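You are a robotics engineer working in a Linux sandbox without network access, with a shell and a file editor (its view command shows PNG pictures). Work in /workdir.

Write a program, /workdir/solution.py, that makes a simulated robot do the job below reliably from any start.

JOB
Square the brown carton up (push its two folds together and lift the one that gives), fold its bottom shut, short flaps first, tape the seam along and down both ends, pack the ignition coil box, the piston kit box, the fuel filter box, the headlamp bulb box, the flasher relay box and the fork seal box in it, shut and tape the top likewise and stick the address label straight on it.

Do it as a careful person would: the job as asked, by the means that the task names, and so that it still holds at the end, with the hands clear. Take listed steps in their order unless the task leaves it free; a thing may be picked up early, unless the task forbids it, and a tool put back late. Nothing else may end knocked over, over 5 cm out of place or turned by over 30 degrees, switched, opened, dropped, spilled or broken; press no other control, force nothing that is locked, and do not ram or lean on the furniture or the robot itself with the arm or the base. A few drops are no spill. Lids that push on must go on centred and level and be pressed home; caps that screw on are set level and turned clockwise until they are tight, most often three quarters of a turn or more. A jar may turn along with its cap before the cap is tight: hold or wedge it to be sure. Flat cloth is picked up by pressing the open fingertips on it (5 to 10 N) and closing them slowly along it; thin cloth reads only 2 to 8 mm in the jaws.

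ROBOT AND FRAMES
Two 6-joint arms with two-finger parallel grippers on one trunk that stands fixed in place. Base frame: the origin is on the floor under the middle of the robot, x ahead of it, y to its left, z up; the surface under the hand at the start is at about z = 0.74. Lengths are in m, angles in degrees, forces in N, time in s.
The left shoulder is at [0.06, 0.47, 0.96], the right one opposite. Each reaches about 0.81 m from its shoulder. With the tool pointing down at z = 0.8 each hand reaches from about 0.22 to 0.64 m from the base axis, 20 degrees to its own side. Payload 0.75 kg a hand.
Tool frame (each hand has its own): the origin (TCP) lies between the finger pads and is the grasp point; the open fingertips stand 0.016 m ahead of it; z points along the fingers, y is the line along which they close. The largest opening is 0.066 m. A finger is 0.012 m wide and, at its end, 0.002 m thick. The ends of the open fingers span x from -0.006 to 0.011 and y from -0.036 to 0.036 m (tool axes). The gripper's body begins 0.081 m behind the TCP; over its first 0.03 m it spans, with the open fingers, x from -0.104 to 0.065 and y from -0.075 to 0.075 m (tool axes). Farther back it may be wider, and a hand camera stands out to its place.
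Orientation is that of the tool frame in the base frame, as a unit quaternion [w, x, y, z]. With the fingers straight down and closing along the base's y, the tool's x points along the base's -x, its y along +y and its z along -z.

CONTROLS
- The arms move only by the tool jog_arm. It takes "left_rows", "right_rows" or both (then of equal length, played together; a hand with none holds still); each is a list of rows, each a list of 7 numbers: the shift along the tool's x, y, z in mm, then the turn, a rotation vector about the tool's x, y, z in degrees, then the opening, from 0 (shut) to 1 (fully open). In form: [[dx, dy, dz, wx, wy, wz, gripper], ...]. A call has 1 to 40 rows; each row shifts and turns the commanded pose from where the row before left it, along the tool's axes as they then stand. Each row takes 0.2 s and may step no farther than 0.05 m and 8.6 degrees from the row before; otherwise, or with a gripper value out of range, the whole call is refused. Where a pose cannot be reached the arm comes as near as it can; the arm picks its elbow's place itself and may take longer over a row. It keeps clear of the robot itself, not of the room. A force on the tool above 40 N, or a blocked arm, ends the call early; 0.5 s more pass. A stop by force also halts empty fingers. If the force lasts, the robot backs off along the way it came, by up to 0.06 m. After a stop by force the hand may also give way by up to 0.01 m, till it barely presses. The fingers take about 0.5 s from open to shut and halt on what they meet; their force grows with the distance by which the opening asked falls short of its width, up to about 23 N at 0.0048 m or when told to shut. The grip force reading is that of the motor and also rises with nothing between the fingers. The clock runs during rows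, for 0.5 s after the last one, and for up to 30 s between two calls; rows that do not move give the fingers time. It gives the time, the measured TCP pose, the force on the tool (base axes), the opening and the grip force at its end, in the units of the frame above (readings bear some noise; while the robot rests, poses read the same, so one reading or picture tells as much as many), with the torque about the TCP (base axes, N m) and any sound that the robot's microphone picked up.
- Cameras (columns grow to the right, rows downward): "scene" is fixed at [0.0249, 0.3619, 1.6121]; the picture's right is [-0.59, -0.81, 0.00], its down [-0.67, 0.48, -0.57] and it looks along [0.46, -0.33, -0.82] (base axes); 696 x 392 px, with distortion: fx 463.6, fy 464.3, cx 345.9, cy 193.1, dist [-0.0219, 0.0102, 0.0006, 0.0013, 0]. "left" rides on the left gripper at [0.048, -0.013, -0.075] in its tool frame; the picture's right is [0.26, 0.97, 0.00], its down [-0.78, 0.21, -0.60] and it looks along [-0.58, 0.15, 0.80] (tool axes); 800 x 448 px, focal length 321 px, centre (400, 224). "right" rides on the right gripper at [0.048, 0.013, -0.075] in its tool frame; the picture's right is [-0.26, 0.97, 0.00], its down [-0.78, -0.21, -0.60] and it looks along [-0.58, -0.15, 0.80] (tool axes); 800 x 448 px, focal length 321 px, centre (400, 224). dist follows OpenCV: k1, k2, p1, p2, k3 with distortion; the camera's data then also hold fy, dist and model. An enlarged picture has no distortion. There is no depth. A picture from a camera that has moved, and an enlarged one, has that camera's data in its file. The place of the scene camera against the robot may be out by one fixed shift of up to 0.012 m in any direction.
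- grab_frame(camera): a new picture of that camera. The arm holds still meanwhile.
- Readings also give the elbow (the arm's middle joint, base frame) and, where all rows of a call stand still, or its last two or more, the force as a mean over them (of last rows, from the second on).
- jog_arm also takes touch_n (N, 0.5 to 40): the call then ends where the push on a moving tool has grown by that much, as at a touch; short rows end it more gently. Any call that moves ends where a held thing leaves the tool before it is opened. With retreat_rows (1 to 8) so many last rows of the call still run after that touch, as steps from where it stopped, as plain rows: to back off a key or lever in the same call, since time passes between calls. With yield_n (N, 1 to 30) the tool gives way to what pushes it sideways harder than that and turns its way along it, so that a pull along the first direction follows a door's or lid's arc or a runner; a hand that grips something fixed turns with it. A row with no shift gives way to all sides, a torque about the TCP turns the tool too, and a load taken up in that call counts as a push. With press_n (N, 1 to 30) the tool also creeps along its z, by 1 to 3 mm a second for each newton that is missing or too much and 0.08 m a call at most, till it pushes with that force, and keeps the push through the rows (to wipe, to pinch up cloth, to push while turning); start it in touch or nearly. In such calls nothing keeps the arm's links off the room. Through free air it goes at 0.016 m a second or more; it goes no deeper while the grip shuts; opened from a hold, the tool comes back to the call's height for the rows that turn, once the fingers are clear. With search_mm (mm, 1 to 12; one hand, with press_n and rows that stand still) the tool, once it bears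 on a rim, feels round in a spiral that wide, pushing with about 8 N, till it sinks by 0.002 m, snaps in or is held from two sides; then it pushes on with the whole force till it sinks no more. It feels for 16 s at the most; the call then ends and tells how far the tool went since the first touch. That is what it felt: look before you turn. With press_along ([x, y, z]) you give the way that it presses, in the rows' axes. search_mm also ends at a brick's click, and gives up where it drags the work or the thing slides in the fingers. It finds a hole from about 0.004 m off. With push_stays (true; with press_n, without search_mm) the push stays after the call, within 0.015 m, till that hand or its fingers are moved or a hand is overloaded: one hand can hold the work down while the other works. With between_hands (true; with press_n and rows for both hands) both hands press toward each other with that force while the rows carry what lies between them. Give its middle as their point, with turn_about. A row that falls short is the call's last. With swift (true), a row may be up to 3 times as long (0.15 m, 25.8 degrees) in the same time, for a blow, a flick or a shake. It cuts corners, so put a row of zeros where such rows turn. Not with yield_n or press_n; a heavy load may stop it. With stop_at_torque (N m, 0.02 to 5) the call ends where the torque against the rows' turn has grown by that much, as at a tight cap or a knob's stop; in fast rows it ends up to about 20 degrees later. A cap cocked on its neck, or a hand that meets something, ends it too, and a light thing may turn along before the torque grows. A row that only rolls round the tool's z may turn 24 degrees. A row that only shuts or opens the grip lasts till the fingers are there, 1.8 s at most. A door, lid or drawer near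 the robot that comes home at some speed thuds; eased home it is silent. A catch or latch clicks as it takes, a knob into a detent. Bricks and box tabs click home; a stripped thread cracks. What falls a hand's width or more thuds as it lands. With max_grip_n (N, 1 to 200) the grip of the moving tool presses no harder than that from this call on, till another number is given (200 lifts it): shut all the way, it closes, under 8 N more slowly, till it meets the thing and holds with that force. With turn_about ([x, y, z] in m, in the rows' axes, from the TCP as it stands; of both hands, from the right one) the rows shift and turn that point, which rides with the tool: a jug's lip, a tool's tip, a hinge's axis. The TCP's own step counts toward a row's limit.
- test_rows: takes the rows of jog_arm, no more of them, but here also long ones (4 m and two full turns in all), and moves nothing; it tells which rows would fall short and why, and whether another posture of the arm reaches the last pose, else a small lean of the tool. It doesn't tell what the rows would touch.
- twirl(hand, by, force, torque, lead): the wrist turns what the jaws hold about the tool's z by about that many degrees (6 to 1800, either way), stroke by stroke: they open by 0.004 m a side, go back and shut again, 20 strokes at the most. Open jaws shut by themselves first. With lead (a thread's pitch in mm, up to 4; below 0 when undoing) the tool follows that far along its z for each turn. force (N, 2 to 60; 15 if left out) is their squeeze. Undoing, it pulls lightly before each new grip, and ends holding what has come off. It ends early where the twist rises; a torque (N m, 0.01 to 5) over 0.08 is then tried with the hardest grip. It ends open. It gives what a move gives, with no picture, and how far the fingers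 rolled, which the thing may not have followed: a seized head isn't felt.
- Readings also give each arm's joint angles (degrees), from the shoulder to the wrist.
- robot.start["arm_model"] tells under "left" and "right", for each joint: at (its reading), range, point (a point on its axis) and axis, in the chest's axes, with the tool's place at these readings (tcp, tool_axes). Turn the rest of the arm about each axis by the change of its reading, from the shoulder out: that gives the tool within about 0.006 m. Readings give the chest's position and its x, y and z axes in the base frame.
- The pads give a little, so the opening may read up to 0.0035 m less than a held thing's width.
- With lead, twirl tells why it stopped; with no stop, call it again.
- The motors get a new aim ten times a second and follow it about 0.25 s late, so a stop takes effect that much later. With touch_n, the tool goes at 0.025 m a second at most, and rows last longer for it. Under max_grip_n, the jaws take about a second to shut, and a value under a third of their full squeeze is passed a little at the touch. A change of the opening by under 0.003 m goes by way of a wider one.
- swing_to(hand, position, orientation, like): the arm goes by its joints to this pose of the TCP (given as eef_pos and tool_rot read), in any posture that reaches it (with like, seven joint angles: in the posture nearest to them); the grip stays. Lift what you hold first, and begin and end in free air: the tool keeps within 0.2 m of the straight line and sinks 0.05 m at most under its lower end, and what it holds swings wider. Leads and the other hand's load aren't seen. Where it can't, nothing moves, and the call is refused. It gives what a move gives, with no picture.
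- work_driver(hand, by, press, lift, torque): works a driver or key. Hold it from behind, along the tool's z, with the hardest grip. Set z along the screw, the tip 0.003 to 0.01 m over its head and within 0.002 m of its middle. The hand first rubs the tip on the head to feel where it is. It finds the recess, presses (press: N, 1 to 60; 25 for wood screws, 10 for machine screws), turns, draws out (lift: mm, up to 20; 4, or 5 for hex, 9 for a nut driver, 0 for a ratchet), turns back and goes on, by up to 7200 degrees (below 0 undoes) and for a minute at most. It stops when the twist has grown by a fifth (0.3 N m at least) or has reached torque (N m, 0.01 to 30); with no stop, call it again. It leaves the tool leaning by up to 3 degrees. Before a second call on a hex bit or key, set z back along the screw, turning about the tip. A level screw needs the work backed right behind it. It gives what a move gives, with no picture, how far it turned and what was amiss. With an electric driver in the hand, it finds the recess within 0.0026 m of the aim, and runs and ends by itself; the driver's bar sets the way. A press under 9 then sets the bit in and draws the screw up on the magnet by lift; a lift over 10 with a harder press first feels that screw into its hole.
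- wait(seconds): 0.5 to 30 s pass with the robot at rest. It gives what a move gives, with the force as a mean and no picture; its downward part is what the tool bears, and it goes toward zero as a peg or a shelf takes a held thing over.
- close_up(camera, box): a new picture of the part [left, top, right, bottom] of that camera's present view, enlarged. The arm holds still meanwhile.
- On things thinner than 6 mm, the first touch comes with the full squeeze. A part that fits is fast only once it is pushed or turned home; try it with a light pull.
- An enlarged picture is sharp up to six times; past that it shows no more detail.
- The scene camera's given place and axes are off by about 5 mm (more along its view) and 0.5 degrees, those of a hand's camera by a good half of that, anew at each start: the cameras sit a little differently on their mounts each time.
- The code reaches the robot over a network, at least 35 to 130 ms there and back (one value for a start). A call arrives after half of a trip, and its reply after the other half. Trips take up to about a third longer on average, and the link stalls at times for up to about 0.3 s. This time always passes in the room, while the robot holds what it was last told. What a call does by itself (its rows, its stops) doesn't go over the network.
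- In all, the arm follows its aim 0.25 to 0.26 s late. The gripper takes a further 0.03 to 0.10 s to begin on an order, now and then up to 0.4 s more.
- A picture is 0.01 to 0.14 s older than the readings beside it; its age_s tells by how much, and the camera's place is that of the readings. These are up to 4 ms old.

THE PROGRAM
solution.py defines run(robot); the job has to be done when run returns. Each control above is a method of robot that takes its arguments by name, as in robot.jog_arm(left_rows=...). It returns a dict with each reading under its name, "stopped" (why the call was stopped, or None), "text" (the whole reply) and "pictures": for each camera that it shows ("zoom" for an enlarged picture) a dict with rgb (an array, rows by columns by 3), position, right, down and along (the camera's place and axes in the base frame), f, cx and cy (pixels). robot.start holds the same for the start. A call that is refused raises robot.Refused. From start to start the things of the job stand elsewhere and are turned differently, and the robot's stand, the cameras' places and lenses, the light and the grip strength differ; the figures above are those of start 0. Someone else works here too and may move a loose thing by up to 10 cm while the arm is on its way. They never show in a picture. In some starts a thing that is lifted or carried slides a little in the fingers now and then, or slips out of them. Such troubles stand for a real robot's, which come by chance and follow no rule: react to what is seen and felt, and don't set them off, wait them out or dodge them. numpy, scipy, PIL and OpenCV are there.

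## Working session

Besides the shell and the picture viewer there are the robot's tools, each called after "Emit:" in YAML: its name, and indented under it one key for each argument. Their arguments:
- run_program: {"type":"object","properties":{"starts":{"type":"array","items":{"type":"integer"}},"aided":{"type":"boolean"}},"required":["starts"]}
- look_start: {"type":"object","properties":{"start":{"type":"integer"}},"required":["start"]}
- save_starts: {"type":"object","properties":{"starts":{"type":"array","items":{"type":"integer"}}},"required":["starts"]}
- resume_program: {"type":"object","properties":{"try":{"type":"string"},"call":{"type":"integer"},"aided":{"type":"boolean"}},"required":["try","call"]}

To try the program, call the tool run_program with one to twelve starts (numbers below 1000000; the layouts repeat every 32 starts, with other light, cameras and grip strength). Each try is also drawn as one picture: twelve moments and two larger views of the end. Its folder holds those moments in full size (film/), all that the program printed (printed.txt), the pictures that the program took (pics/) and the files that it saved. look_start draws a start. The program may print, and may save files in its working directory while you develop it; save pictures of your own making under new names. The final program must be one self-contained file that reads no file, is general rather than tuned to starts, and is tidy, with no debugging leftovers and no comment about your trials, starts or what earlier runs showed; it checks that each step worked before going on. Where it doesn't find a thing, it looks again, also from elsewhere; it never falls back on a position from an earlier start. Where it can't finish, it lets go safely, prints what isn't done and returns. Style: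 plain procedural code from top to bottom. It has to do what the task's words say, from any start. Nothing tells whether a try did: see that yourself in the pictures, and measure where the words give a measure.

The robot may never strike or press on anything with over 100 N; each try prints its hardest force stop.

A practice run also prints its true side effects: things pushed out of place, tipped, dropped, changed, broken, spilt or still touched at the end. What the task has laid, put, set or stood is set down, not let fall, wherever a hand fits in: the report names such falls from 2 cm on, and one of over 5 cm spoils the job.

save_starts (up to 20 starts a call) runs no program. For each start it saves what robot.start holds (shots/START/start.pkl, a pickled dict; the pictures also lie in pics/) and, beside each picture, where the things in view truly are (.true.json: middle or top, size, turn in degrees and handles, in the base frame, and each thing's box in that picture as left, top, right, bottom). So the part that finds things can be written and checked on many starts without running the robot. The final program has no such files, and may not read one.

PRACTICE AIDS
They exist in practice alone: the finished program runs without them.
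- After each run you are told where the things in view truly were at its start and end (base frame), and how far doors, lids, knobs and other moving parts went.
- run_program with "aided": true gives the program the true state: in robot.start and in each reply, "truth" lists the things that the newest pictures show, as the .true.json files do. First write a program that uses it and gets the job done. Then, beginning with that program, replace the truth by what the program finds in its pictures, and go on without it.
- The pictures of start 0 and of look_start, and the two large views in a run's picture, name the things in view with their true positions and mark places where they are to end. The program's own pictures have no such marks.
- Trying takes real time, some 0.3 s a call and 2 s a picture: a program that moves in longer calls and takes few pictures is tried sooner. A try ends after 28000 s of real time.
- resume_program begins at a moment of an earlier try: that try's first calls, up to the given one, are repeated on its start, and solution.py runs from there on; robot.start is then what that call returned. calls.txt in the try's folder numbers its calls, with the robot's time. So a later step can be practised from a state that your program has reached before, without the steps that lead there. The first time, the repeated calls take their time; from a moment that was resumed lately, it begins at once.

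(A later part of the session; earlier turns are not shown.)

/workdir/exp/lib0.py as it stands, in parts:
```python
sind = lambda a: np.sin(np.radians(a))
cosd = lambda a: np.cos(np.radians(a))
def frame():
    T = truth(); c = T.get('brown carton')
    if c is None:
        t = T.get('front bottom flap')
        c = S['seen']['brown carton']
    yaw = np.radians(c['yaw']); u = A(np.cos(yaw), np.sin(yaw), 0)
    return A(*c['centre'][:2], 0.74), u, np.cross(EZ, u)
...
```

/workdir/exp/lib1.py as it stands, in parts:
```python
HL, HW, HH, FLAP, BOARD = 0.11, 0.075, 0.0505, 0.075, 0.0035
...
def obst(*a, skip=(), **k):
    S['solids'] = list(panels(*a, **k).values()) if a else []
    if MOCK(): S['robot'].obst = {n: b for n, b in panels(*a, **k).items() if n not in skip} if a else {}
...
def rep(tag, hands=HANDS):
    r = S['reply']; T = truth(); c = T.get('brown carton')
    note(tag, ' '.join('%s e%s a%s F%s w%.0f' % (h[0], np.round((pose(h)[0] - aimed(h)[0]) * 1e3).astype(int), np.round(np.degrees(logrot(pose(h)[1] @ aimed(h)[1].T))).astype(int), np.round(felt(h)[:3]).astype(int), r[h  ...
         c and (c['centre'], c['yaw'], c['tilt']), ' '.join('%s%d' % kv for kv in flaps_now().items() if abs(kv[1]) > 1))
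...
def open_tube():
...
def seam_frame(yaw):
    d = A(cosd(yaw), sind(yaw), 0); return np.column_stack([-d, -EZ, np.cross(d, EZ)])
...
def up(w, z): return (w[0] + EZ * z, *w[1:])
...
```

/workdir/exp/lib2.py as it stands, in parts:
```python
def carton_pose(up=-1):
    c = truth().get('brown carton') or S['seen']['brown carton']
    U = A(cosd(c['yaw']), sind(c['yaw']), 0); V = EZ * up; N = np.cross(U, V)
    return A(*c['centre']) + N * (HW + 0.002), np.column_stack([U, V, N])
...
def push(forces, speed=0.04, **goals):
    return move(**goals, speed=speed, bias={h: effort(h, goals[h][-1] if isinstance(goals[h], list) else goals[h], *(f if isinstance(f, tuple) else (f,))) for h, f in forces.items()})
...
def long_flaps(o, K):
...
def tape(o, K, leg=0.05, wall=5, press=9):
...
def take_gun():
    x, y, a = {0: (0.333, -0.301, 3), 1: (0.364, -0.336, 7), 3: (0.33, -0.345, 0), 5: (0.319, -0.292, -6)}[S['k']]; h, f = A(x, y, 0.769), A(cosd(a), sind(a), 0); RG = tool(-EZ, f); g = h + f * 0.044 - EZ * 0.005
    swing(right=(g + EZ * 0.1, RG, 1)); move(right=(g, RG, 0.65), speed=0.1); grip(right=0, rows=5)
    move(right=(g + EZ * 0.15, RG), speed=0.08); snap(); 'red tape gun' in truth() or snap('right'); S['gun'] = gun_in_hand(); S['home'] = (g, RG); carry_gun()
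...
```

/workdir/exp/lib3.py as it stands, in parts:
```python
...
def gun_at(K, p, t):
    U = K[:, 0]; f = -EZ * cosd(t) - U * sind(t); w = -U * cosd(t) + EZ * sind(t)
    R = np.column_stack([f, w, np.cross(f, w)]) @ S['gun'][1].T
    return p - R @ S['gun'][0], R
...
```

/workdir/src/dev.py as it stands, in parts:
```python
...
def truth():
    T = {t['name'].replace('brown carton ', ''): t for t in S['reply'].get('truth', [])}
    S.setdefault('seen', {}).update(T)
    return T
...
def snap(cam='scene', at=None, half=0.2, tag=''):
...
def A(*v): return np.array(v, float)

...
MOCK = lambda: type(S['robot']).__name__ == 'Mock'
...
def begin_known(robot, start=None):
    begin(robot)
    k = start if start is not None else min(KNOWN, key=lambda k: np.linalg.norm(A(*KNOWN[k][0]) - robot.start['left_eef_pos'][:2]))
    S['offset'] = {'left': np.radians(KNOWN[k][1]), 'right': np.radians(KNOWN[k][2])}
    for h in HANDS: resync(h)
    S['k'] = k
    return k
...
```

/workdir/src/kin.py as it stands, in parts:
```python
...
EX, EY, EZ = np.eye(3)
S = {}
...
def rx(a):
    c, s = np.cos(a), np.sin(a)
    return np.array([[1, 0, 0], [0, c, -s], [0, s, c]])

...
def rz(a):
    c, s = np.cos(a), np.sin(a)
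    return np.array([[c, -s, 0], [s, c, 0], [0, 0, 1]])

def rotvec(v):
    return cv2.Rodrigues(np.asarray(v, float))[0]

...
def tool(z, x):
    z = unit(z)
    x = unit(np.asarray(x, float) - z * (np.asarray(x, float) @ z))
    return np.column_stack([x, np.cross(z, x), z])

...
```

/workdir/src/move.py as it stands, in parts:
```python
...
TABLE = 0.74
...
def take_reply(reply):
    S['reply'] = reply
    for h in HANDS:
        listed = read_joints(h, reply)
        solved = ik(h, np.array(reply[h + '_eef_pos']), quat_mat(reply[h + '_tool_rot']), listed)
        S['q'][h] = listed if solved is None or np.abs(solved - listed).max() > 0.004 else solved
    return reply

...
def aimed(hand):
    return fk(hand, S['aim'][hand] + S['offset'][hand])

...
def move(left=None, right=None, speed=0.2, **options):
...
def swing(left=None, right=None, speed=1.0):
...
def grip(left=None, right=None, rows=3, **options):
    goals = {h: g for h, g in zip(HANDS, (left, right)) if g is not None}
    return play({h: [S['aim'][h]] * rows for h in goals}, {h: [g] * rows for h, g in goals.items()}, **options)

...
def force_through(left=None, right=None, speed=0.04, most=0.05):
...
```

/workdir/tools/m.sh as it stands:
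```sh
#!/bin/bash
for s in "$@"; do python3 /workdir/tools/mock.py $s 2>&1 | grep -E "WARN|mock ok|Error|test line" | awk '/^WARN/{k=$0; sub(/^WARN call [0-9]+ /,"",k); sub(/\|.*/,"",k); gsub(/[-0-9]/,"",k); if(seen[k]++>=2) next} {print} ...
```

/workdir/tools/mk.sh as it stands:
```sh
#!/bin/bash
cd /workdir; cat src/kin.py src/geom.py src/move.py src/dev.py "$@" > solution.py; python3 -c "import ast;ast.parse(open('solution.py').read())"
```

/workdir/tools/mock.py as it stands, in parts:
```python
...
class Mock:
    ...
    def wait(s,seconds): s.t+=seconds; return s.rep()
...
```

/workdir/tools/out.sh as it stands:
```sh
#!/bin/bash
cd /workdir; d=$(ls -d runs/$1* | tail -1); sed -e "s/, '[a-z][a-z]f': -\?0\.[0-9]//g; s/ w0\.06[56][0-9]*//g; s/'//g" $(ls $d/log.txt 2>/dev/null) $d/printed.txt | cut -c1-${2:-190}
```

Emit:
run_program:
  starts: [3,5]
  aided: true

```text
start 3: the program crashed; ended at 216 s after 140 calls; force stops 0; side effects: post carton back bottom is still touched; post carton front bottom is still touched; post gun is still touched; picture: runs/049_start3/film.png
truly, at the start (base frame, m): brown carton middle [0.426, 0.034, 0.742], turned -91.0 degrees; ignition coil box middle [0.537, 0.35, 0.764], turned -94.0 degrees; brown carton inside top [0.382, 0.035, 0.818], turned -91.0 degrees; piston kit box middle [0.353, 0.382, 0.765], turned -92.0 degrees; fuel filter box middle [0.444, 0.37, 0.762], turned -99.0 degrees; headlamp bulb box middle [0.433, 0.26, 0.763], turned -93.0 degrees; flasher relay box middle [0.526, 0.241, 0.763], turned -100.0 degrees; fork seal box middle [0.342, 0.276, 0.756], turned -98.0 degrees; address label middle [0.415, -0.481, 0.815], turned -84.0 degrees; brown carton back bottom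 flap middle [0.334, -0.113, 0.751], turned to 0.0 degrees (shut 90.0, open 0.0); brown carton right bottom flap middle [0.337, -0.149, 0.744], turned to -0.0 degrees (shut 90.0, open 0.0); brown carton front bottom flap middle [0.338, 0.036, 0.742], turned to 0.0 degrees (shut 90.0, open 0.0); brown carton left bottom flap middle [0.342, 0.071, 0.748], turned to 0.0 degrees (shut 90.0, open 0.0); brown carton back wall middle [0.423, -0.116, 0.751], turned to 178.0 degrees (shut 90.0, open 0.0); order tray middle [0.438, 0.315, 0.746], turned -96.0 degrees; new pad pin middle [0.537, 0.508, 0.766], turned 35.0 degrees
truly, at the end (base frame, m): brown carton middle [0.438, 0.03, 0.866], turned 146.0 degrees; ignition coil box middle [0.537, 0.35, 0.764], turned -94.0 degrees; piston kit box middle [0.353, 0.382, 0.765], turned -92.0 degrees; fuel filter box middle [0.444, 0.37, 0.762], turned -99.0 degrees; headlamp bulb box middle [0.433, 0.26, 0.763], turned -93.0 degrees; flasher relay box middle [0.526, 0.241, 0.763], turned -100.0 degrees; fork seal box middle [0.342, 0.276, 0.756], turned -98.0 degrees; address label middle [0.415, -0.481, 0.815], turned -84.0 degrees; brown carton right bottom flap middle [0.331, 0.009, 0.913], turned to 90.0 degrees (shut 90.0, open 0.0); brown carton right wall middle [0.3, 0.032, 0.866], turned to 87.4 degrees (shut 90.0, open 0.0); brown carton front bottom flap middle [0.417, -0.001, 0.917], turned to 90.3 degrees (shut 90.0, open 0.0); brown carton back bottom flap middle [0.368, -0.061, 0.917], turned to 90.3 degrees (shut 90.0, open 0.0); red tape gun middle [0.417, -0.328, 0.873], turned 0.0 degrees; brown carton back wall middle [0.347, -0.093, 0.866], turned to 92.6 degrees (shut 90.0, open 0.0); brown carton right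 top flap middle [0.3, 0.032, 0.781], turned to -0.0 degrees (shut 90.0, open 0.0); brown carton front top flap middle [0.438, 0.031, 0.778], turned to -0.2 degrees (shut 90.0, open 0.0)
truly, parts that move: brown carton back bottom flap turns from 90 (shut) to 0 (open) degrees: 0 at the start, -1.6 to 90.3 on the way, 90.3 at the end; brown carton right bottom flap turns from 90 (shut) to 0 (open) degrees: -0 at the start, -0.1 to 112.7 on the way, 90 at the end; brown carton front bottom flap turns from 90 (shut) to 0 (open) degrees: 0 at the start, -1.5 to 90.3 on the way, 90.3 at the end; brown carton left bottom flap turns from 90 (shut) to 0 (open) degrees: 0 at the start, -1.9 to 121.4 on the way, 90 at the end; brown carton back wall turns from 90 (shut) to 0 (open) degrees: 178 at the start, 57.8 to 178 on the way, 92.6 at the end; brown carton left wall turns from 90 (shut) to 0 (open) degrees: 2 at the start, 2 to 122.2 on the way, 87.4 at the end; brown carton left top flap turns from 90 (shut) to 0 (open) degrees: 0 at the start, 0 to 0 on the way, 0 at the end; brown carton back top flap turns from 90 (shut) to 0 (open) degrees: 0 at the start, 0 to 0 on the way, 0 at the end
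Traceback (most recent call last):
  File "solution.py", line 663, in run
    take_gun(); snap(); tape(*carton_pose())
                        ~~~~^^^^^^^^^^^^^^^^
  File "solution.py", line 648, in tape
    swing(right=[gun_at(K, top - U * (E + 0.05) + EZ * 0.03, -25), gun_at(K, top, 0), gun_at(K, top + U * E, 55)], speed=0.7); snap(); S['gun'] = gun_in_hand()
    ~~~~~^^^^^^^^^^^^^^^^^^^^^^^^^^^^^^^^^^^^^^^^^^^^^^^^^^^^^^^^^^^^^^^^^^^^^^^^^^^^^^^^^^^^^^^^^^^^^^^^^^^^^^^^^^^^^^^^^^^^
  File "solution.py", line 274, in swing
    raise ValueError('%s hand cannot reach %s' % (hand, np.round(waypoints[0][0], 3)))
ValueError: right hand cannot reach [ 0.631 -0.182  1.119]

start 5: the program crashed; ended at 126 s after 72 calls; force stops 2, the hardest at 40 N; side effects: post carton left bottom is still touched; post carton right bottom is still touched; picture: runs/049_start5/film.png
truly, at the start (base frame, m): brown carton middle [0.41, 0.05, 0.742], turned -90.0 degrees; ignition coil box middle [0.526, 0.341, 0.764], turned -87.0 degrees; brown carton inside top [0.365, 0.05, 0.818], turned -90.0 degrees; piston kit box middle [0.339, 0.352, 0.765], turned -85.0 degrees; fuel filter box middle [0.431, 0.35, 0.762], turned -92.0 degrees; headlamp bulb box middle [0.433, 0.24, 0.763], turned -86.0 degrees; flasher relay box middle [0.528, 0.231, 0.763], turned -93.0 degrees; fork seal box middle [0.34, 0.246, 0.756], turned -91.0 degrees; address label middle [0.455, -0.461, 0.815], turned -93.0 degrees; new pad pin middle [0.487, 0.508, 0.766], turned 35.0 degrees; order tray middle [0.432, 0.295, 0.746], turned -89.0 degrees; new brake pad middle [0.55, 0.485, 0.783], turned -90.0 degrees; pad holder middle [0.525, 0.51, 0.753], turned -90.0 degrees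; new brake pad middle [0.55, 0.535, 0.783], turned -90.0 degrees; brown carton back bottom flap middle [0.321, -0.1, 0.751], turned to 0.0 degrees (shut 90.0, open 0.0); brown carton front bottom flap middle [0.321, 0.05, 0.742], turned to 0.0 degrees (shut 90.0, open 0.0)
truly, at the end (base frame, m): brown carton middle [0.428, 0.045, 0.867], turned 147.0 degrees; ignition coil box middle [0.526, 0.341, 0.764], turned -87.0 degrees; brown carton inside top [0.386, -0.019, 0.911], turned 147.0 degrees; piston kit box middle [0.339, 0.352, 0.765], turned -85.0 degrees; fuel filter box middle [0.431, 0.35, 0.762], turned -92.0 degrees; headlamp bulb box middle [0.433, 0.24, 0.763], turned -86.0 degrees; flasher relay box middle [0.528, 0.231, 0.763], turned -93.0 degrees; fork seal box middle [0.34, 0.246, 0.756], turned -91.0 degrees; address label middle [0.455, -0.461, 0.815], turned -93.0 degrees; brown carton left bottom flap middle [0.473, -0.075, 0.951], turned to 8.2 degrees (shut 90.0, open 0.0); brown carton right bottom flap middle [0.321, 0.022, 0.912], turned to 92.3 degrees (shut 90.0, open 0.0); brown carton back bottom flap middle [0.34, -0.08, 0.956], turned to -0.2 degrees (shut 90.0, open 0.0); brown carton right wall middle [0.29, 0.044, 0.867], turned to 87.7 degrees (shut 90.0, open 0.0); brown carton back wall middle [0.34, -0.08, 0.867], turned to 92.3 degrees (shut 90.0, open 0.0); brown carton front bottom flap middle [0.429, 0.046, 0.955], turned to -0.7 degrees (shut 90.0, open 0.0); brown carton left wall middle [0.478, -0.078, 0.867], turned to 87.7 degrees (shut 90.0, open 0.0)
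truly, parts that move: brown carton back bottom flap turns from 90 (shut) to 0 (open) degrees: 0 at the start, -11.5 to 4 on the way, -0.2 at the end; brown carton front bottom flap turns from 90 (shut) to 0 (open) degrees: 0 at the start, -6.2 to 0.2 on the way, -0.7 at the end; brown carton left wall turns from 90 (shut) to 0 (open) degrees: 2 at the start, 2 to 123.5 on the way, 87.7 at the end; brown carton left bottom flap turns from 90 (shut) to 0 (open) degrees: 0 at the start, -5.6 to 8.2 on the way, 8.2 at the end; brown carton back wall turns from 90 (shut) to 0 (open) degrees: 178 at the start, 56.5 to 178 on the way, 92.3 at the end; brown carton right bottom flap turns from 90 (shut) to 0 (open) degrees: -0 at the start, -0.2 to 123.5 on the way, 92.3 at the end; brown carton left top flap turns from 90 (shut) to 0 (open) degrees: 0 at the start, 0 to 0 on the way, 0 at the end; brown carton back top flap turns from 90 (shut) to 0 (open) degrees: 0 at the start, 0 to 0 on the way, 0 at the end
Traceback (most recent call last):
  File "solution.py", line 661, in run
    short_flaps(o, K); o, K = carton_pose(); long_flaps(o, K)
    ~~~~~~~~~~~^^^^^^
  File "solution.py", line 526, in short_flaps
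    fold('right', None)
    ~~~~^^^^^^^^^^^^^^^
  File "solution.py", line 518, in fold
    force_through(**{h: [pinch(h, 8), pinch(h, 15), pad(h, 19, 12, 0.018), pad(h, 24, 6, 0.03), pad(h, 30, 0, 0.04)]}, **hold); snap(); rep('fold 30')
    ~~~~~~~~~~~~~^^^^^^^^^^^^^^^^^^^^^^^^^^^^^^^^^^^^^^^^^^^^^^^^^^^^^^^^^^^^^^^^^^^^^^^^^^^^^^^^^^^^^^^^^^^^^^^^^^^^^^^^^^^^^
  File "solution.py", line 311, in force_through
    if not move(**{h: g[min(k, len(g) - 1)] for h, g in goals.items()}, speed=speed, bias=bias):
           ~~~~^^^^^^^^^^^^^^^^^^^^^^^^^^^^^^^^^^^^^^^^^^^^^^^^^^^^^^^^^^^^^^^^^^^^^^^^^^^^^^^^
  File "solution.py", line 218, in move
    return play({h: joint_path(h, poses[h]) for h in goals}, grips, **options)
  File "solution.py", line 201, in play
    return send(rows, **options)
  File "solution.py", line 178, in send
    resync(h)
    ~~~~~~^^^
  File "solution.py", line 138, in resync
    take_reply(S['robot'].swing_to(hand=hand, position=p.tolist(), orientation=Rot.from_matrix(R).as_quat()[[3, 0, 1, 2]].tolist(), like=angles.tolist()))
               ~~~~~~~~~~~~~~~~~~~^^^^^^^^^^^^^^^^^^^^^^^^^^^^^^^^^^^^^^^^^^^^^^^^^^^^^^^^^^^^^^^^^^^^^^^^^^^^^^^^^^^^^^^^^^^^^^^^^^^^^^^^^^^^^^^^^^^^^^^
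Refused: it found no way there; nothing moved
```

```bash
cd /workdir; tools/out.sh 049_start3 170 | sed -n '5,60p'; echo; tools/out.sh 049_start5 170 | sed -n '1,30p'
```

```text
56 open l e[ 2  1 -1] a[0 0 0] F[-11   5   9] w0 r e[ 0  0 -2] a[0 0 0] F[-2 -2  2] w66 ([0.495, 0.055, 0.742], -89.0, 0) rb1 rw73 bb-1 bw106 lw73
63 before l e[ 2  2 -1] a[0 0 0] F[-10   4   8] w0 r e[0 2 0] a[0 0 0] F[ 0 -1  1] w66 ([0.495, 0.055, 0.742], -89.0, 0) bb-1 rb1 bw106 rw73 lw73
65 around l e[ 1  2 -2] a[0 0 0] F[-10   4   8] w0 r e[2 0 1] a[0 0 0] F[-1 -1  0] w53 ([0.495, 0.055, 0.742], -89.0, 0) bb-1 bw106 rb1 rw73 lw73
67 pinch l e[ 1  2 -2] a[0 0 0] F[-11   5  10] w0 r e[2 3 4] a[ 0 -1  0] F[-2 -2 -2] w2 ([0.495, 0.056, 0.742], -89.0, 0) bb3 bw106 rw73 lw73
73 carried l e[ 2  2 -1] a[0 0 0] F[-11   5   9] w0 r e[-1  0 -3] a[0 0 0] F[0 0 3] w2 ([0.441, 0.027, 0.885], 145.0, 88) bb-1 bw107 rw73 lw73
75 down l e[ 1  2 -1] a[0 0 0] F[-10   5   9] w0 r e[-2  4  5] a[1 0 0] F[ 1  1 -7] w2 ([0.443, 0.033, 0.866], 145.0, 90) bw107 rw73 lw73
77 stood l e[ 2  2 -1] a[0 0 0] F[-11   5  10] w0 r e[-3  3  1] a[0 0 0] F[ 2  1 -2] w33 ([0.443, 0.033, 0.866], 145.0, 90) bw107 rw73
92 around l e[-1  0  1] a[0 0 0] F[0 0 0] w66 r e[ 0  1 -2] a[0 0 0] F[0 0 1] w66 ([0.443, 0.033, 0.866], 145.0, 90) lw73 rw73 bw107
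94 pinched l e[-4 -1  0] a[0 0 0] F[0 2 2] w2 r e[ 2 -1 -1] a[0 0 0] F[0 0 0] w2 ([0.43, 0.046, 0.866], 145.0, 90) lw89 rw89 bw90
101 fold 30 l e[-4 -1 -1] a[0 0 0] F[ 4 -1  3] w41 r e[ 5 -6  1] a[0 0 0] F[-4  3  2] w2 ([0.437, 0.04, 0.869], 145.0, 90) lb1 rb21 lw90 rw90 bw90
103 fold 55 l e[3 0 1] a[0 0 0] F[ 2  0 -1] w40 r e[-5  4  2] a[0 0 0] F[-4  2  0] w2 ([0.425, 0.051, 0.869], 145.0, 90) lb1 rb62 lw90 rw90 bw89
105 fold 80 l e[ 2  2 -1] a[0 0 0] F[ 1 -1 -4] w40 r e[-7  9  8] a[1 0 1] F[ 1  4 -9] w2 ([0.422, 0.055, 0.871], 145.0, 90) lb-1 rb86 bw89 lw90 rw90
107 fold 105 l e[ 0  3 -6] a[1 0 0] F[-2  3  2] w40 r e[-8  8  1] a[0 0 0] F[  2   2 -10] w2 ([0.421, 0.055, 0.868], 145.0, 90) lb-1 rb108 bw89 rw90 lw90
108 fold 125 l e[4 0 5] a[0 0 0] F[ 0 -2 -4] w40 r e[-7  5 -1] a[0 0 0] F[ 2 -1 -9] w2 ([0.421, 0.053, 0.867], 144.0, 90) lb-1 rb112 bw89 rw90 lw90
116 released l e[ 1  0 -1] a[0 0 0] F[-1  1  2] w40 r e[ 1 -2  1] a[0 0 0] F[ 0  1 -1] w2 ([0.427, 0.041, 0.868], 147.0, 90) rb66 lw87 bw92 rw87
121 braced l e[-2 -2  0] a[0 0 0] F[1 0 1] w66 r e[ 1 -2  2] a[0 0 0] F[ 0  1 -2] w2 ([0.428, 0.041, 0.868], 147.0, 90) rw87 rb66 lw87
127 fold 30 l e[-5 -4  0] a[0 0 0] F[1 1 2] w66 r e[ 3 -1 -2] a[0 0 0] F[-3  3 -3] w40 ([0.427, 0.042, 0.866], 148.0, 90) lb30 rw86 rb66 lw86
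129 fold 55 l e[-5 -4  0] a[0 0 0] F[1 1 2] w66 r e[-2  1  1] a[0 0 0] F[-2  4 -3] w40 ([0.427, 0.042, 0.866], 147.0, 90) lb58 rw87 rb66 lw87
131 fold 80 l e[-5 -4 -1] a[0 0 0] F[1 2 4] w66 r e[-3  3  2] a[0 0 0] F[-1  3 -6] w40 ([0.427, 0.043, 0.866], 147.0, 90) lb79 rw87 rb66 fb-1 lw87 bw92
133 fold 105 l e[-4 -4 -1] a[0 0 0] F[0 2 4] w66 r e[-8  5 -2] a[0 0 1] F[ 0  1 -3] w40 ([0.428, 0.042, 0.866], 147.0, 90) rw87 lb104 rb66 fb-1 lw87 bw92
135 fold 125 l e[-1 -3  0] a[0 0 0] F[-1  3  4] w66 r e[-3  2 -1] a[0 0 0] F[ 1 -1 -2] w40 ([0.433, 0.038, 0.866], 147.0, 90) lb119 rw87 rb66 lw87 fb-1 bw92
142 released l e[ 0 -4  0] a[0 0 0] F[-2  3  5] w66 r e[ 1  0 -1] a[0 0 0] F[1 2 0] w40 ([0.438, 0.034, 0.866], 147.0, 90) rw87 rb66 fb-1 lb70 bw92
149 end l e[1 0 2] a[0 0 0] F[ 0  0 -5] w66 r e[0 0 1] a[0 0 0] F[ 2  2 -3] w40 ([0.438, 0.034, 0.866], 147.0, 90) bw92 rb66 lb70 fb-1 rw87 lw87
163 shorts down l e[-1  0  2] a[0 0 0] F[ 0  0 -1] w0 r e[-2  1  3] a[0 0 1] F[  1   1 -10] w58 ([0.438, 0.035, 0.866], 147.0, 90) bb-1 bw92 rb80 lb88 lw87 rw87
164 left 0 l e[-2 -1  4] a[0 0 0] F[-1 -1 -8] w0 r e[-2  1  2] a[0 0 1] F[ 0 -1 -7] w57 ([0.438, 0.035, 0.866], 147.0, 90) bb-1 bw92 rb80 lb89 lw87 rw87
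165 left 15 l e[-2 -2  4] a[0 0 0] F[ -1  -1 -10] w0 r e[-2  1  1] a[0 0 0] F[ 0 -1 -7] w57 ([0.438, 0.035, 0.866], 147.0, 90) bb-1 fb14 bw92 rb81 lb89 lw87 rw87
166 left 30 l e[-11  -9  -3] a[ 1  0 -2] F[-1  4 -8] w0 r e[-4  2 -1] a[0 0 0] F[ 0 -2 -4] w57 ([0.436, 0.036, 0.868], 147.0, 90) bb-1 bw92 fb39 rb84 lb93 lw87 rw87
167 left 45 l e[-9 -6 -5] a[ 1  0 -1] F[ 0  1 -6] w0 r e[-5  2 -3] a[0 0 0] F[ 0 -2 -2] w57 ([0.436, 0.035, 0.868], 146.0, 90) bb-1 rb85 bw92 fb52 lb94 lw87 rw87
168 left 62 l e[-3 -1  3] a[ 0 -1  0] F[ 0 -2 -6] w0 r e[-4  0 -5] a[-1  1  0] F[ 0  0 -1] w57 ([0.437, 0.033, 0.866], 146.0, 90) rb86 bw92 fb58 lb94 rw87 lw87
171 let up l e[-1  0  3] a[0 0 0] F[-1  1 -1] w0 r e[-4  0 -5] a[-1  1  0] F[ 1  0 -1] w57 ([0.437, 0.033, 0.866], 146.0, 90) bw92 fb27 rb85 lb94 lw87 rw87
172 left 35 l e[-3  0  0] a[0 0 0] F[-2  0 -3] w0 r e[-4  0 -5] a[-1  1  0] F[ 1  0 -1] w57 ([0.437, 0.033, 0.866], 146.0, 90) fb37 bw92 rb85 lb94 lw87 rw87
173 left 55 l e[-2  1 -2] a[0 0 0] F[ 1 -4 -5] w0 r e[-4  0 -5] a[-1  1  0] F[ 1  0 -1] w57 ([0.437, 0.033, 0.866], 146.0, 90) fb57 rb85 bw92 lb94 rw87 lw87
174 left 75 l e[0 2 3] a[0 0 0] F[ 1 -3 -9] w0 r e[-3 -2 -6] a[-1  1  0] F[ 1  1 -1] w57 ([0.438, 0.031, 0.866], 146.0, 90) rb87 fb73 bw92 lb95 rw87 lw87
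175 left 90 l e[1 1 0] a[ 0 -1  0] F[ -1   1 -11] w0 r e[-3 -2 -7] a[-1  1  0] F[0 0 0] w58 ([0.438, 0.031, 0.866], 146.0, 90) rb89 fb90 bw92 lb96 rw87 lw87
178 out l e[1 1 0] a[ 0 -1  0] F[ -1   1 -10] w0 r e[1 2 0] a[0 0 0] F[ 1  1 -1] w27 ([0.438, 0.031, 0.866], 146.0, 90) rb90 fb90 rw87 lb90 bw92 lw87
186 right 0 l e[1 1 0] a[ 0 -1  0] F[ -1   1 -10] w0 r e[2 2 4] a[ 0 -1  0] F[-2 -2 -6] w0 ([0.438, 0.031, 0.866], 146.0, 90) rb90 fb90 rw87 lb90 bw92
187 right 15 l e[1 1 0] a[ 0 -1  0] F[ -1   1 -10] w0 r e[1 1 4] a[-1 -2  0] F[-1 -2 -8] w0 ([0.439, 0.033, 0.866], 146.0, 90) rb90 fb90 bb12 rw87 lb90 bw92
188 right 30 l e[0 1 0] a[ 0 -1  0] F[ -1   1 -10] w0 r e[2 1 5] a[-1 -1  0] F[-2 -2 -8] w0 ([0.439, 0.032, 0.866], 146.0, 90) rb90 fb90 bb27 rw87 lb90 bw92 lw87
189 right 45 l e[-2  0  0] a[ 0 -1  0] F[ -1   2 -10] w0 r e[ 2  1 -1] a[-1 -1  0] F[-2 -2 -5] w0 ([0.435, 0.027, 0.866], 146.0, 90) rb90 fb90 bb48 lb90 rw87 bw92 lw87
190 right 62 l e[-1  0  0] a[ 0 -1  0] F[ -1   2 -10] w0 r e[ 2  0 -2] a[-1  0  0] F[ 0  0 -5] w0 ([0.436, 0.028, 0.866], 146.0, 90) rb90 fb90 lb90 bb63 rw87 lw87 bw92
192 right 74 l e[-1  0  0] a[ 0 -1  0] F[ -1   2 -10] w0 r e[ 2 -1 -2] a[-1  0  0] F[ 0  0 -1] w0 ([0.436, 0.028, 0.866], 146.0, 90) rb90 lb90 fb90 bb75 rw87 lw87 bw92
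193 right 84 l e[-1  0  0] a[ 0 -1  0] F[ -1   2 -10] w0 r e[ 2 -1  0] a[0 0 0] F[  2   3 -11] w0 ([0.437, 0.029, 0.866], 146.0, 90) rb90 fb90 lb90 bb83 rw87 lw87 bw92
196 over l e[-1  1  2] a[0 0 0] F[ 1 -2 -3] w40 r e[2 0 0] a[-1 -1  0] F[  1   2 -10] w0 ([0.437, 0.029, 0.866], 146.0, 90) rb90 fb90 lb90 bb83 rw87 lw87 bw92
197 across l e[0 3 0] a[0 1 0] F[  4  -7 -23] w40 r e[2 0 0] a[-1 -1  1] F[  1   2 -10] w0 ([0.438, 0.03, 0.866], 146.0, 90) rb90 fb90 lb90 bb90 rw87 lw87 bw92
198 held l e[0 3 0] a[0 0 1] F[  4  -6 -24] w40 r e[0 0 0] a[0 0 0] F[2 3 0] w0 ([0.438, 0.03, 0.866], 146.0, 90) rb90 rw87 fb90 bb90 lb90 bw92
Traceback (most recent call last):
  File "solution.py", line 663, in run
    take_gun(); snap(); tape(*carton_pose())
                        ~~~~^^^^^^^^^^^^^^^^
  File "solution.py", line 648, in tape
    swing(right=[gun_at(K, top - U * (E + 0.05) + EZ * 0.03, -25), gun_at(K, top, 0), gun_at(K, top + U * E, 55)], speed=0.7); snap(); S[gun] = gun_in_hand()
    ~~~~~^^^^^^^^^^^^^^^^^^^^^^^^^^^^^^^^^^^^^^^^^^^^^^^^^^^^^^^^^^^^^^^^^^^^^^^^^^^^^^^^^^^^^^^^^^^^^^^^^^^^^^^^^^^^^^^^^^^^

10    carton ([0.489, 0.04, 0.742], -91.0, 0) {bw: 178.0}
24 pressed l e[ 1 -7 10] F[-1  0 14] r e[0 0 2] F[-4 -2 12] c([0.49, 0.039, 0.742], -91.0, 0) th[2.0]
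26 stopped stopped in row 5 (right hand): the force on the tool passed its limit at 40 N (the readings are from after the stop); the commanded pose is now the me
30 lift l e[ 1 -6 10] F[ 0 -1 13] r e[ 2 -9 -3] F[-2 -4 -5] c([0.491, 0.04, 0.742], -90.0, 0) th[10.0]
33 along l e[  1 -11  15] F[ 1 -5  7] r e[ 0 -3 -2] F[-1 -1 -4] c([0.492, 0.044, 0.742], -91.0, 0) th[10.3]
57 open l e[ 0 -1  0] a[0 0 0] F[-1  0  3] w0 r e[ 0 -1 -1] a[0 0 0] F[ 2  2 -2] w66 ([0.495, 0.053, 0.742], -90.0, 0) rb1 rw74 bb-1 bw105
65 before l e[-1  0 -1] a[0 0 0] F[0 0 2] w0 r e[-2  0  0] a[0 0 0] F[1 1 0] w66 ([0.495, 0.053, 0.742], -90.0, 0) bb-1 rb1 bw105 rw74
67 around l e[-1  0 -1] a[0 0 0] F[0 0 4] w0 r e[ 1 -1  0] a[0 0 0] F[ 0  0 -1] w53 ([0.495, 0.053, 0.742], -90.0, 0) bb-1 bw105 rb1 rw74 lw74
69 pinch l e[-1  1 -1] a[0 0 0] F[0 0 4] w0 r e[2 1 5] a[ 0 -1  0] F[-1 -1 -4] w3 ([0.496, 0.056, 0.742], -90.0, 0) bb4 bw105 rw74 lw74
75 carried l e[-1  1  0] a[0 0 0] F[-2  1  5] w0 r e[-1  1 -2] a[0 0 0] F[1 1 2] w2 ([0.443, 0.031, 0.883], 145.0, 87) bb-1 bw106 rw74 lw74
77 down l e[-1  1  0] a[0 0 0] F[-2  1  5] w0 r e[-2  3  6] a[1 0 0] F[ 0 -1 -7] w2 ([0.445, 0.035, 0.866], 145.0, 90) bw106 rw73 lw73
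80 stood l e[-1  1  0] a[0 0 0] F[-2  1  5] w0 r e[-3  1 -1] a[0 0 0] F[ 0 -1  1] w34 ([0.445, 0.035, 0.866], 145.0, 90) bw106 rw73
95 around l e[0 0 0] a[0 0 0] F[0 1 1] w66 r e[-1  0  0] a[0 0 0] F[0 0 0] w66 ([0.445, 0.035, 0.866], 145.0, 90) lw73 rw73 bw106
97 pinched l e[-1 -1 -2] a[0 0 0] F[-1  2  2] w2 r e[-2 -1  0] a[0 0 0] F[-1 -1  0] w2 ([0.421, 0.035, 0.867], 152.0, 90) lw82 rw82 bw97
103 fold 30 l e[-6 -2  0] a[0 1 0] F[ 3 -1  2] w41 r e[ 6 -6  1] a[ 0  0 -1] F[ -2   4 -10] w2 ([0.432, 0.026, 0.867], 154.0, 90) lb1 rb13 lw79 rw79 bw100
105 fold 55 l e[-2 -2  5] a[-1  0  0] F[ 4 -1 -5] w42 r e[ 7 -6 -1] a[ 0  0 -1] F[-4  5 -9] w2 ([0.433, 0.026, 0.866], 153.0, 90) lb3 rb41 bb-5 lw80 rw80 bw99
107 stopped stopped in row 1 (left hand): the arm was blocked (arm near the other arm); the commanded pose is now the measured one
108 fold 80 l e[-1  1  1] a[0 0 0] F[ 1 -2 -2] w41 r e[ 1 -1  0] a[0 0 0] F[0 0 0] w2 ([0.433, 0.026, 0.866], 153.0, 90) rb50 bb-5 rw82 lw82 bw97
111 fold 105 l e[7 1 7] a[-1 -1  0] F[  0  -1 -23] w41 r e[  9 -11  -1] a[-1  0  0] F[-1  5  0] w3 ([0.432, 0.029, 0.866], 151.0, 90) lb1 rb103 rw87 fb-3 bb-1 lw87 bw92
112 fold 125 l e[ 8  2 13] a[-1 -1  0] F[ -1  -6 -40] w40 r e[ 8 -7  0] a[ 0  0 -1] F[-3  6  0] w3 ([0.431, 0.032, 0.867], 151.0, 90) lb1 rb117 rw87 fb-6 bb-1 lw87 bw92
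120 released l e[ -5   1 -28] a[4 2 0] F[ 3 -3 25] w40 r e[-6  9 30] a[ 4 -1 -2] F[  7   5 -26] w2 ([0.431, 0.057, 0.893], 146.0, 93) lb-5 rb77 bb-1 lw87 bw92 rw87
121 stopped stopped in row 3 (left hand): the force on the tool passed its limit at 40 N (the readings are from after the stop); the commanded pose is now the mea
123 braced l e[1 0 2] a[0 0 0] F[ 0  0 -2] w66 r e[-3  5  8] a[1 0 0] F[ 2  1 -7] w2 ([0.427, 0.05, 0.873], 148.0, 91) lb-2 rb95 bw92 rw87 lw87
125 stopped right hand out of reach, approached as far as the arm can: row 2 (row 2: the arm would meet the other arm; short by 0.003 m and 2.0 degrees)
Traceback (most recent call last):
  File "solution.py", line 661, in run
```

View /workdir/runs/049_start5/film.png

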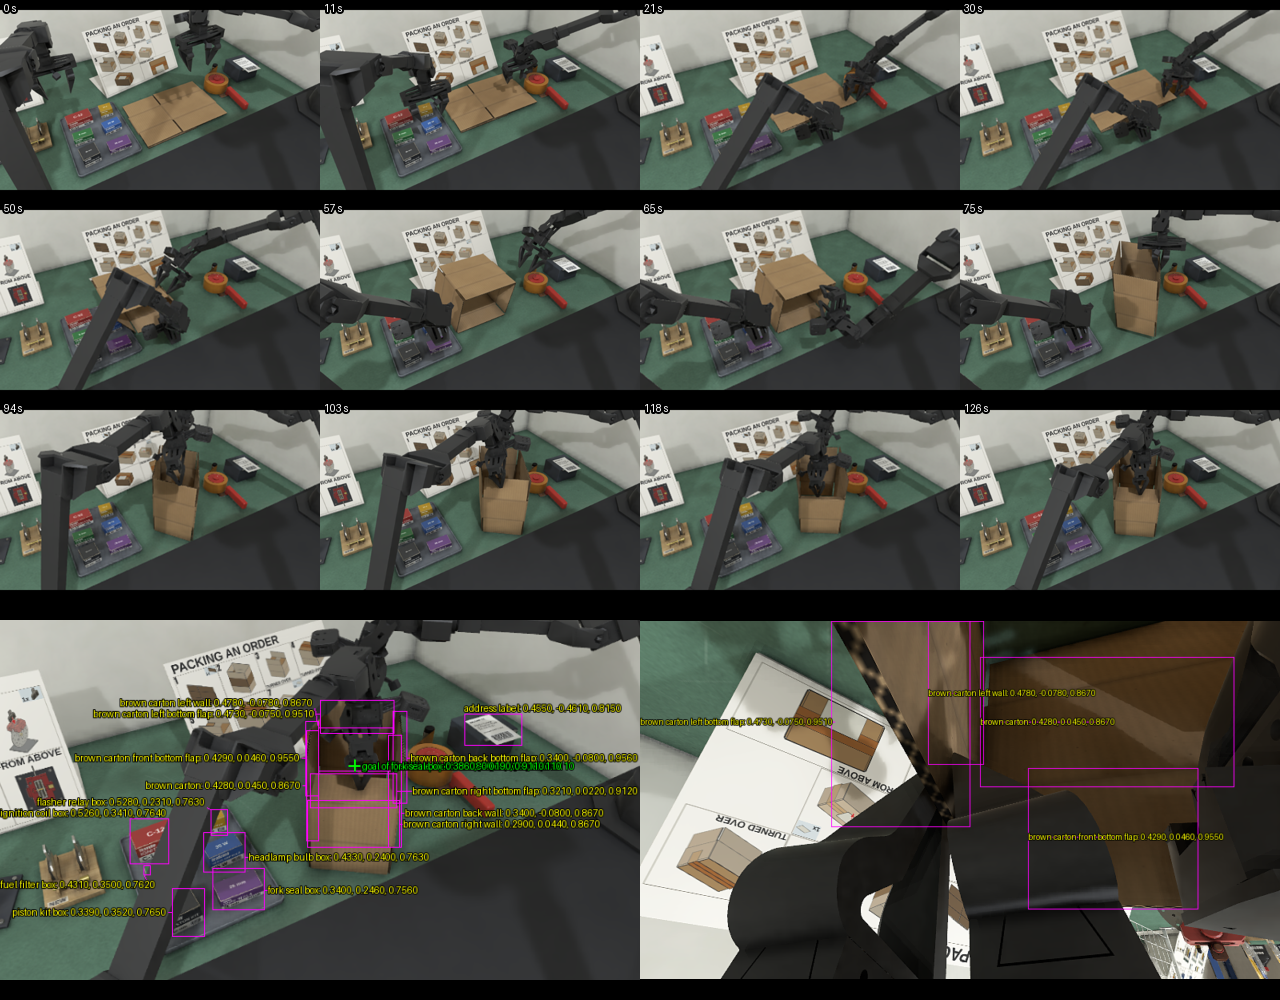

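```bash
cd /workdir; cat >> exp/lib3.py <<'EOF'
def pin(o, K, lift=0.0):
    U, V, N = K.T; R = tool(N * cosd(15) - U * sind(15), -EZ)
    return o + EZ * (HH + FLAP + lift) - N * (HW + 0.001) - R @ [0.0085 + 0.194 * 0.02, 0, 0.016 - 0.02], R, 0
def stand(goal, yaw, over=148):
    snap(); c, u, v = frame(); th = 180 - truth()['back wall']['now']
    K0 = np.column_stack([u, v, EZ]); f0 = c + EZ * 0.002
    obst(c + EZ * HW, K0, {}, th=th, skip=['flapb-1'])
    def hold(f, K, th=th, back=0, lean=0):
        G = rx(np.radians(lean)); return f + K @ (A(cosd(th) * 0.148, -HH, sind(th) * 0.148) - G @ EY * (FLAP - 0.022 + back)), K @ G @ tool(EY, EX)
    p, R = aimed('right'); move(right=(p - v * 0.15 + EZ * 0.05, R))
    K1 = seam_frame(yaw); o1 = A(*goal, TABLE + HH + FLAP); f1 = o1 - K1[:, 2] * 0.074
    Km = rz(-0.5) @ rotvec(u * -np.pi * 0.42) @ K0; Ka = rotvec(u * -np.pi / 6) @ K0
    carry = [hold(f0 + EZ * 0.04, K0), hold(A(0.46, -0.01, TABLE + 0.17) - Ka[:, 2] * HW, Ka), hold(A(0.42, -0.03, TABLE + 0.17) - Km[:, 2] * HW, Km), hold(f1 + EZ * 0.03, K1)]
    swing(right=[hold(f0 + EZ * 0.035, K0, back=0.085)] + carry); move(right=hold(f0, K0, back=0.05)); move(right=(*hold(f0, K0), 0.8), speed=0.08); grip(right=0, rows=4); rep('pinch'); obst()
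    move(right=carry, speed=0.12); move(right=hold(f1 - EZ * 0.002, K1), speed=0.04); snap(); rep('down')
    obst(o1, K1, {}, th=th, skip=['flapb-1', 'flapf-1'])
    swing(left=pin(o1, K1, 0.025)); move(left=pin(o1, K1, 0.002), speed=0.06); push({'left': -EZ * 18}, left=pin(o1, K1)); snap(); rep('pinned'); obst()
    for a in (95, 115, 132, over, over):
        force_through(right=[hold(f1, K1, b, lean=-8 * (b > 100)) for b in (a - 8, a)] if a != S.get('a') else hold(f1, K1, a, lean=-8), speed=0.06, most=0.04); S['a'] = a; snap(); rep('shear %d' % a)
    take_reply(S['robot'].wait(seconds=3)); snap(at=o1, half=0.25); rep('waited')
    move(right=[hold(f1, K1, a) for a in (130, 110, 90)], speed=0.08); grip(right=0.7); snap(); rep('released')
    move(right=hold(f1, K1, 90, 0.06), speed=0.1); snap(at=o1, half=0.25); rep('stood')
    return o1, K1
def short_flaps(o, K, end=-1, top=125, r=0.045):
    U, V, N = K.T; rim = o + EZ * (HH - 0.003); R = tool(-EZ * cosd(13) - N * sind(13), N)
    def pad(s, g):
        p = rim + U * s * (HL - 0.0015 - r * sind(g) + 0.0035 * cosd(g)) + EZ * (r * cosd(g) + 0.0035 * sind(g)) - N * 0.022
        return p - R @ [0.0025, np.sign(R[:, 1] @ U) * s * 0.02, 0.016], R, 0.6
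    for s in (-1, 1):
        obst(o, K, {}, skip=['flapr%+d' % end, 'flapl%+d' % end])
        move(right=[up(pad(s, -20), 0.05), pad(s, -20), pad(s, 0)], speed=0.12); rep('at')
        for g in (30, 55, 80, 105, top):
            force_through(right=[pad(s, g - 12), pad(s, g)], most=0.03, speed=0.05); snap(); rep('fold %d' % g)
        take_reply(S['robot'].wait(seconds=3)); snap(at=o, half=0.25)
        move(right=[pad(s, 100), up(pad(s, 70), 0.01), up(pad(s, 70), 0.075)], speed=0.1); snap(); rep('released')
    move(left=pin(o, K, 0.02), speed=0.06)
EOF
python3 - <<'EOF'
s=open('/workdir/exp/lib3.py').read()
s=s.replace("swing(right=[gun_at(K, top - U * (E + 0.05) + EZ * 0.03, -25), gun_at(K, top, 0)","swing(right=[gun_at(K, top - U * (E + 0.045) + EZ * 0.01, -12), gun_at(K, top, 0)")
open('/workdir/exp/lib3.py','w').write(s)
EOF
cat > exp/e28.py <<'EOF'
def run(robot):
    begin_known(robot); open_tube(); o, K = stand([0.395, -0.05], -38)
    if MOCK(): robot.truth[0].update(centre=list(o - K[:, 2] * 0.077), yaw=142)
    short_flaps(*carton_pose()); o, K = carton_pose(); long_flaps(o, K)
    obst(o, K, {(-1, s): 90 for s in 'rlfb'}, skip=['flapf-1', 'flapb-1', 'flapr-1'])
    take_gun(); snap(); tape(*carton_pose())
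EOF
tools/mk.sh exp/lib0.py exp/lib1.py exp/lib2.py exp/lib3.py exp/e28.py; tools/m.sh 3 | grep -v table | tail -n +4
```

```text
WARN call 30 {'left q5': -7} | stand swing(left=pin(o1, K1, 0.025)); move(left=pin(o1, K1, 0.002), speed=0.
WARN call 73 {'right flapb-1': -1} | push return move(**goals, speed=speed, bias={h: effort(h, goals[h][-1] if i
WARN call 74 {'right flapb-1': -1} | push return move(**goals, speed=speed, bias={h: effort(h, goals[h][-1] if i
WARN call 77 {'left wallf': -3, 'right flapb-1': -1} | push return move(**goals, speed=speed, bias={h: effort(h, goals[h][-1] if i
WARN call 86 {'right q5': -7} | long_flaps swing(right=[F('right', 0, 0.03, 0, 0.02), F('right', 84, 0.018, 35)])
WARN call 98 {'right q5': -7} | take_gun swing(right=(g + EZ * 0.1, RG, 1)); move(right=(g, RG, 0.65), speed=0.
mock ok, t=250
```

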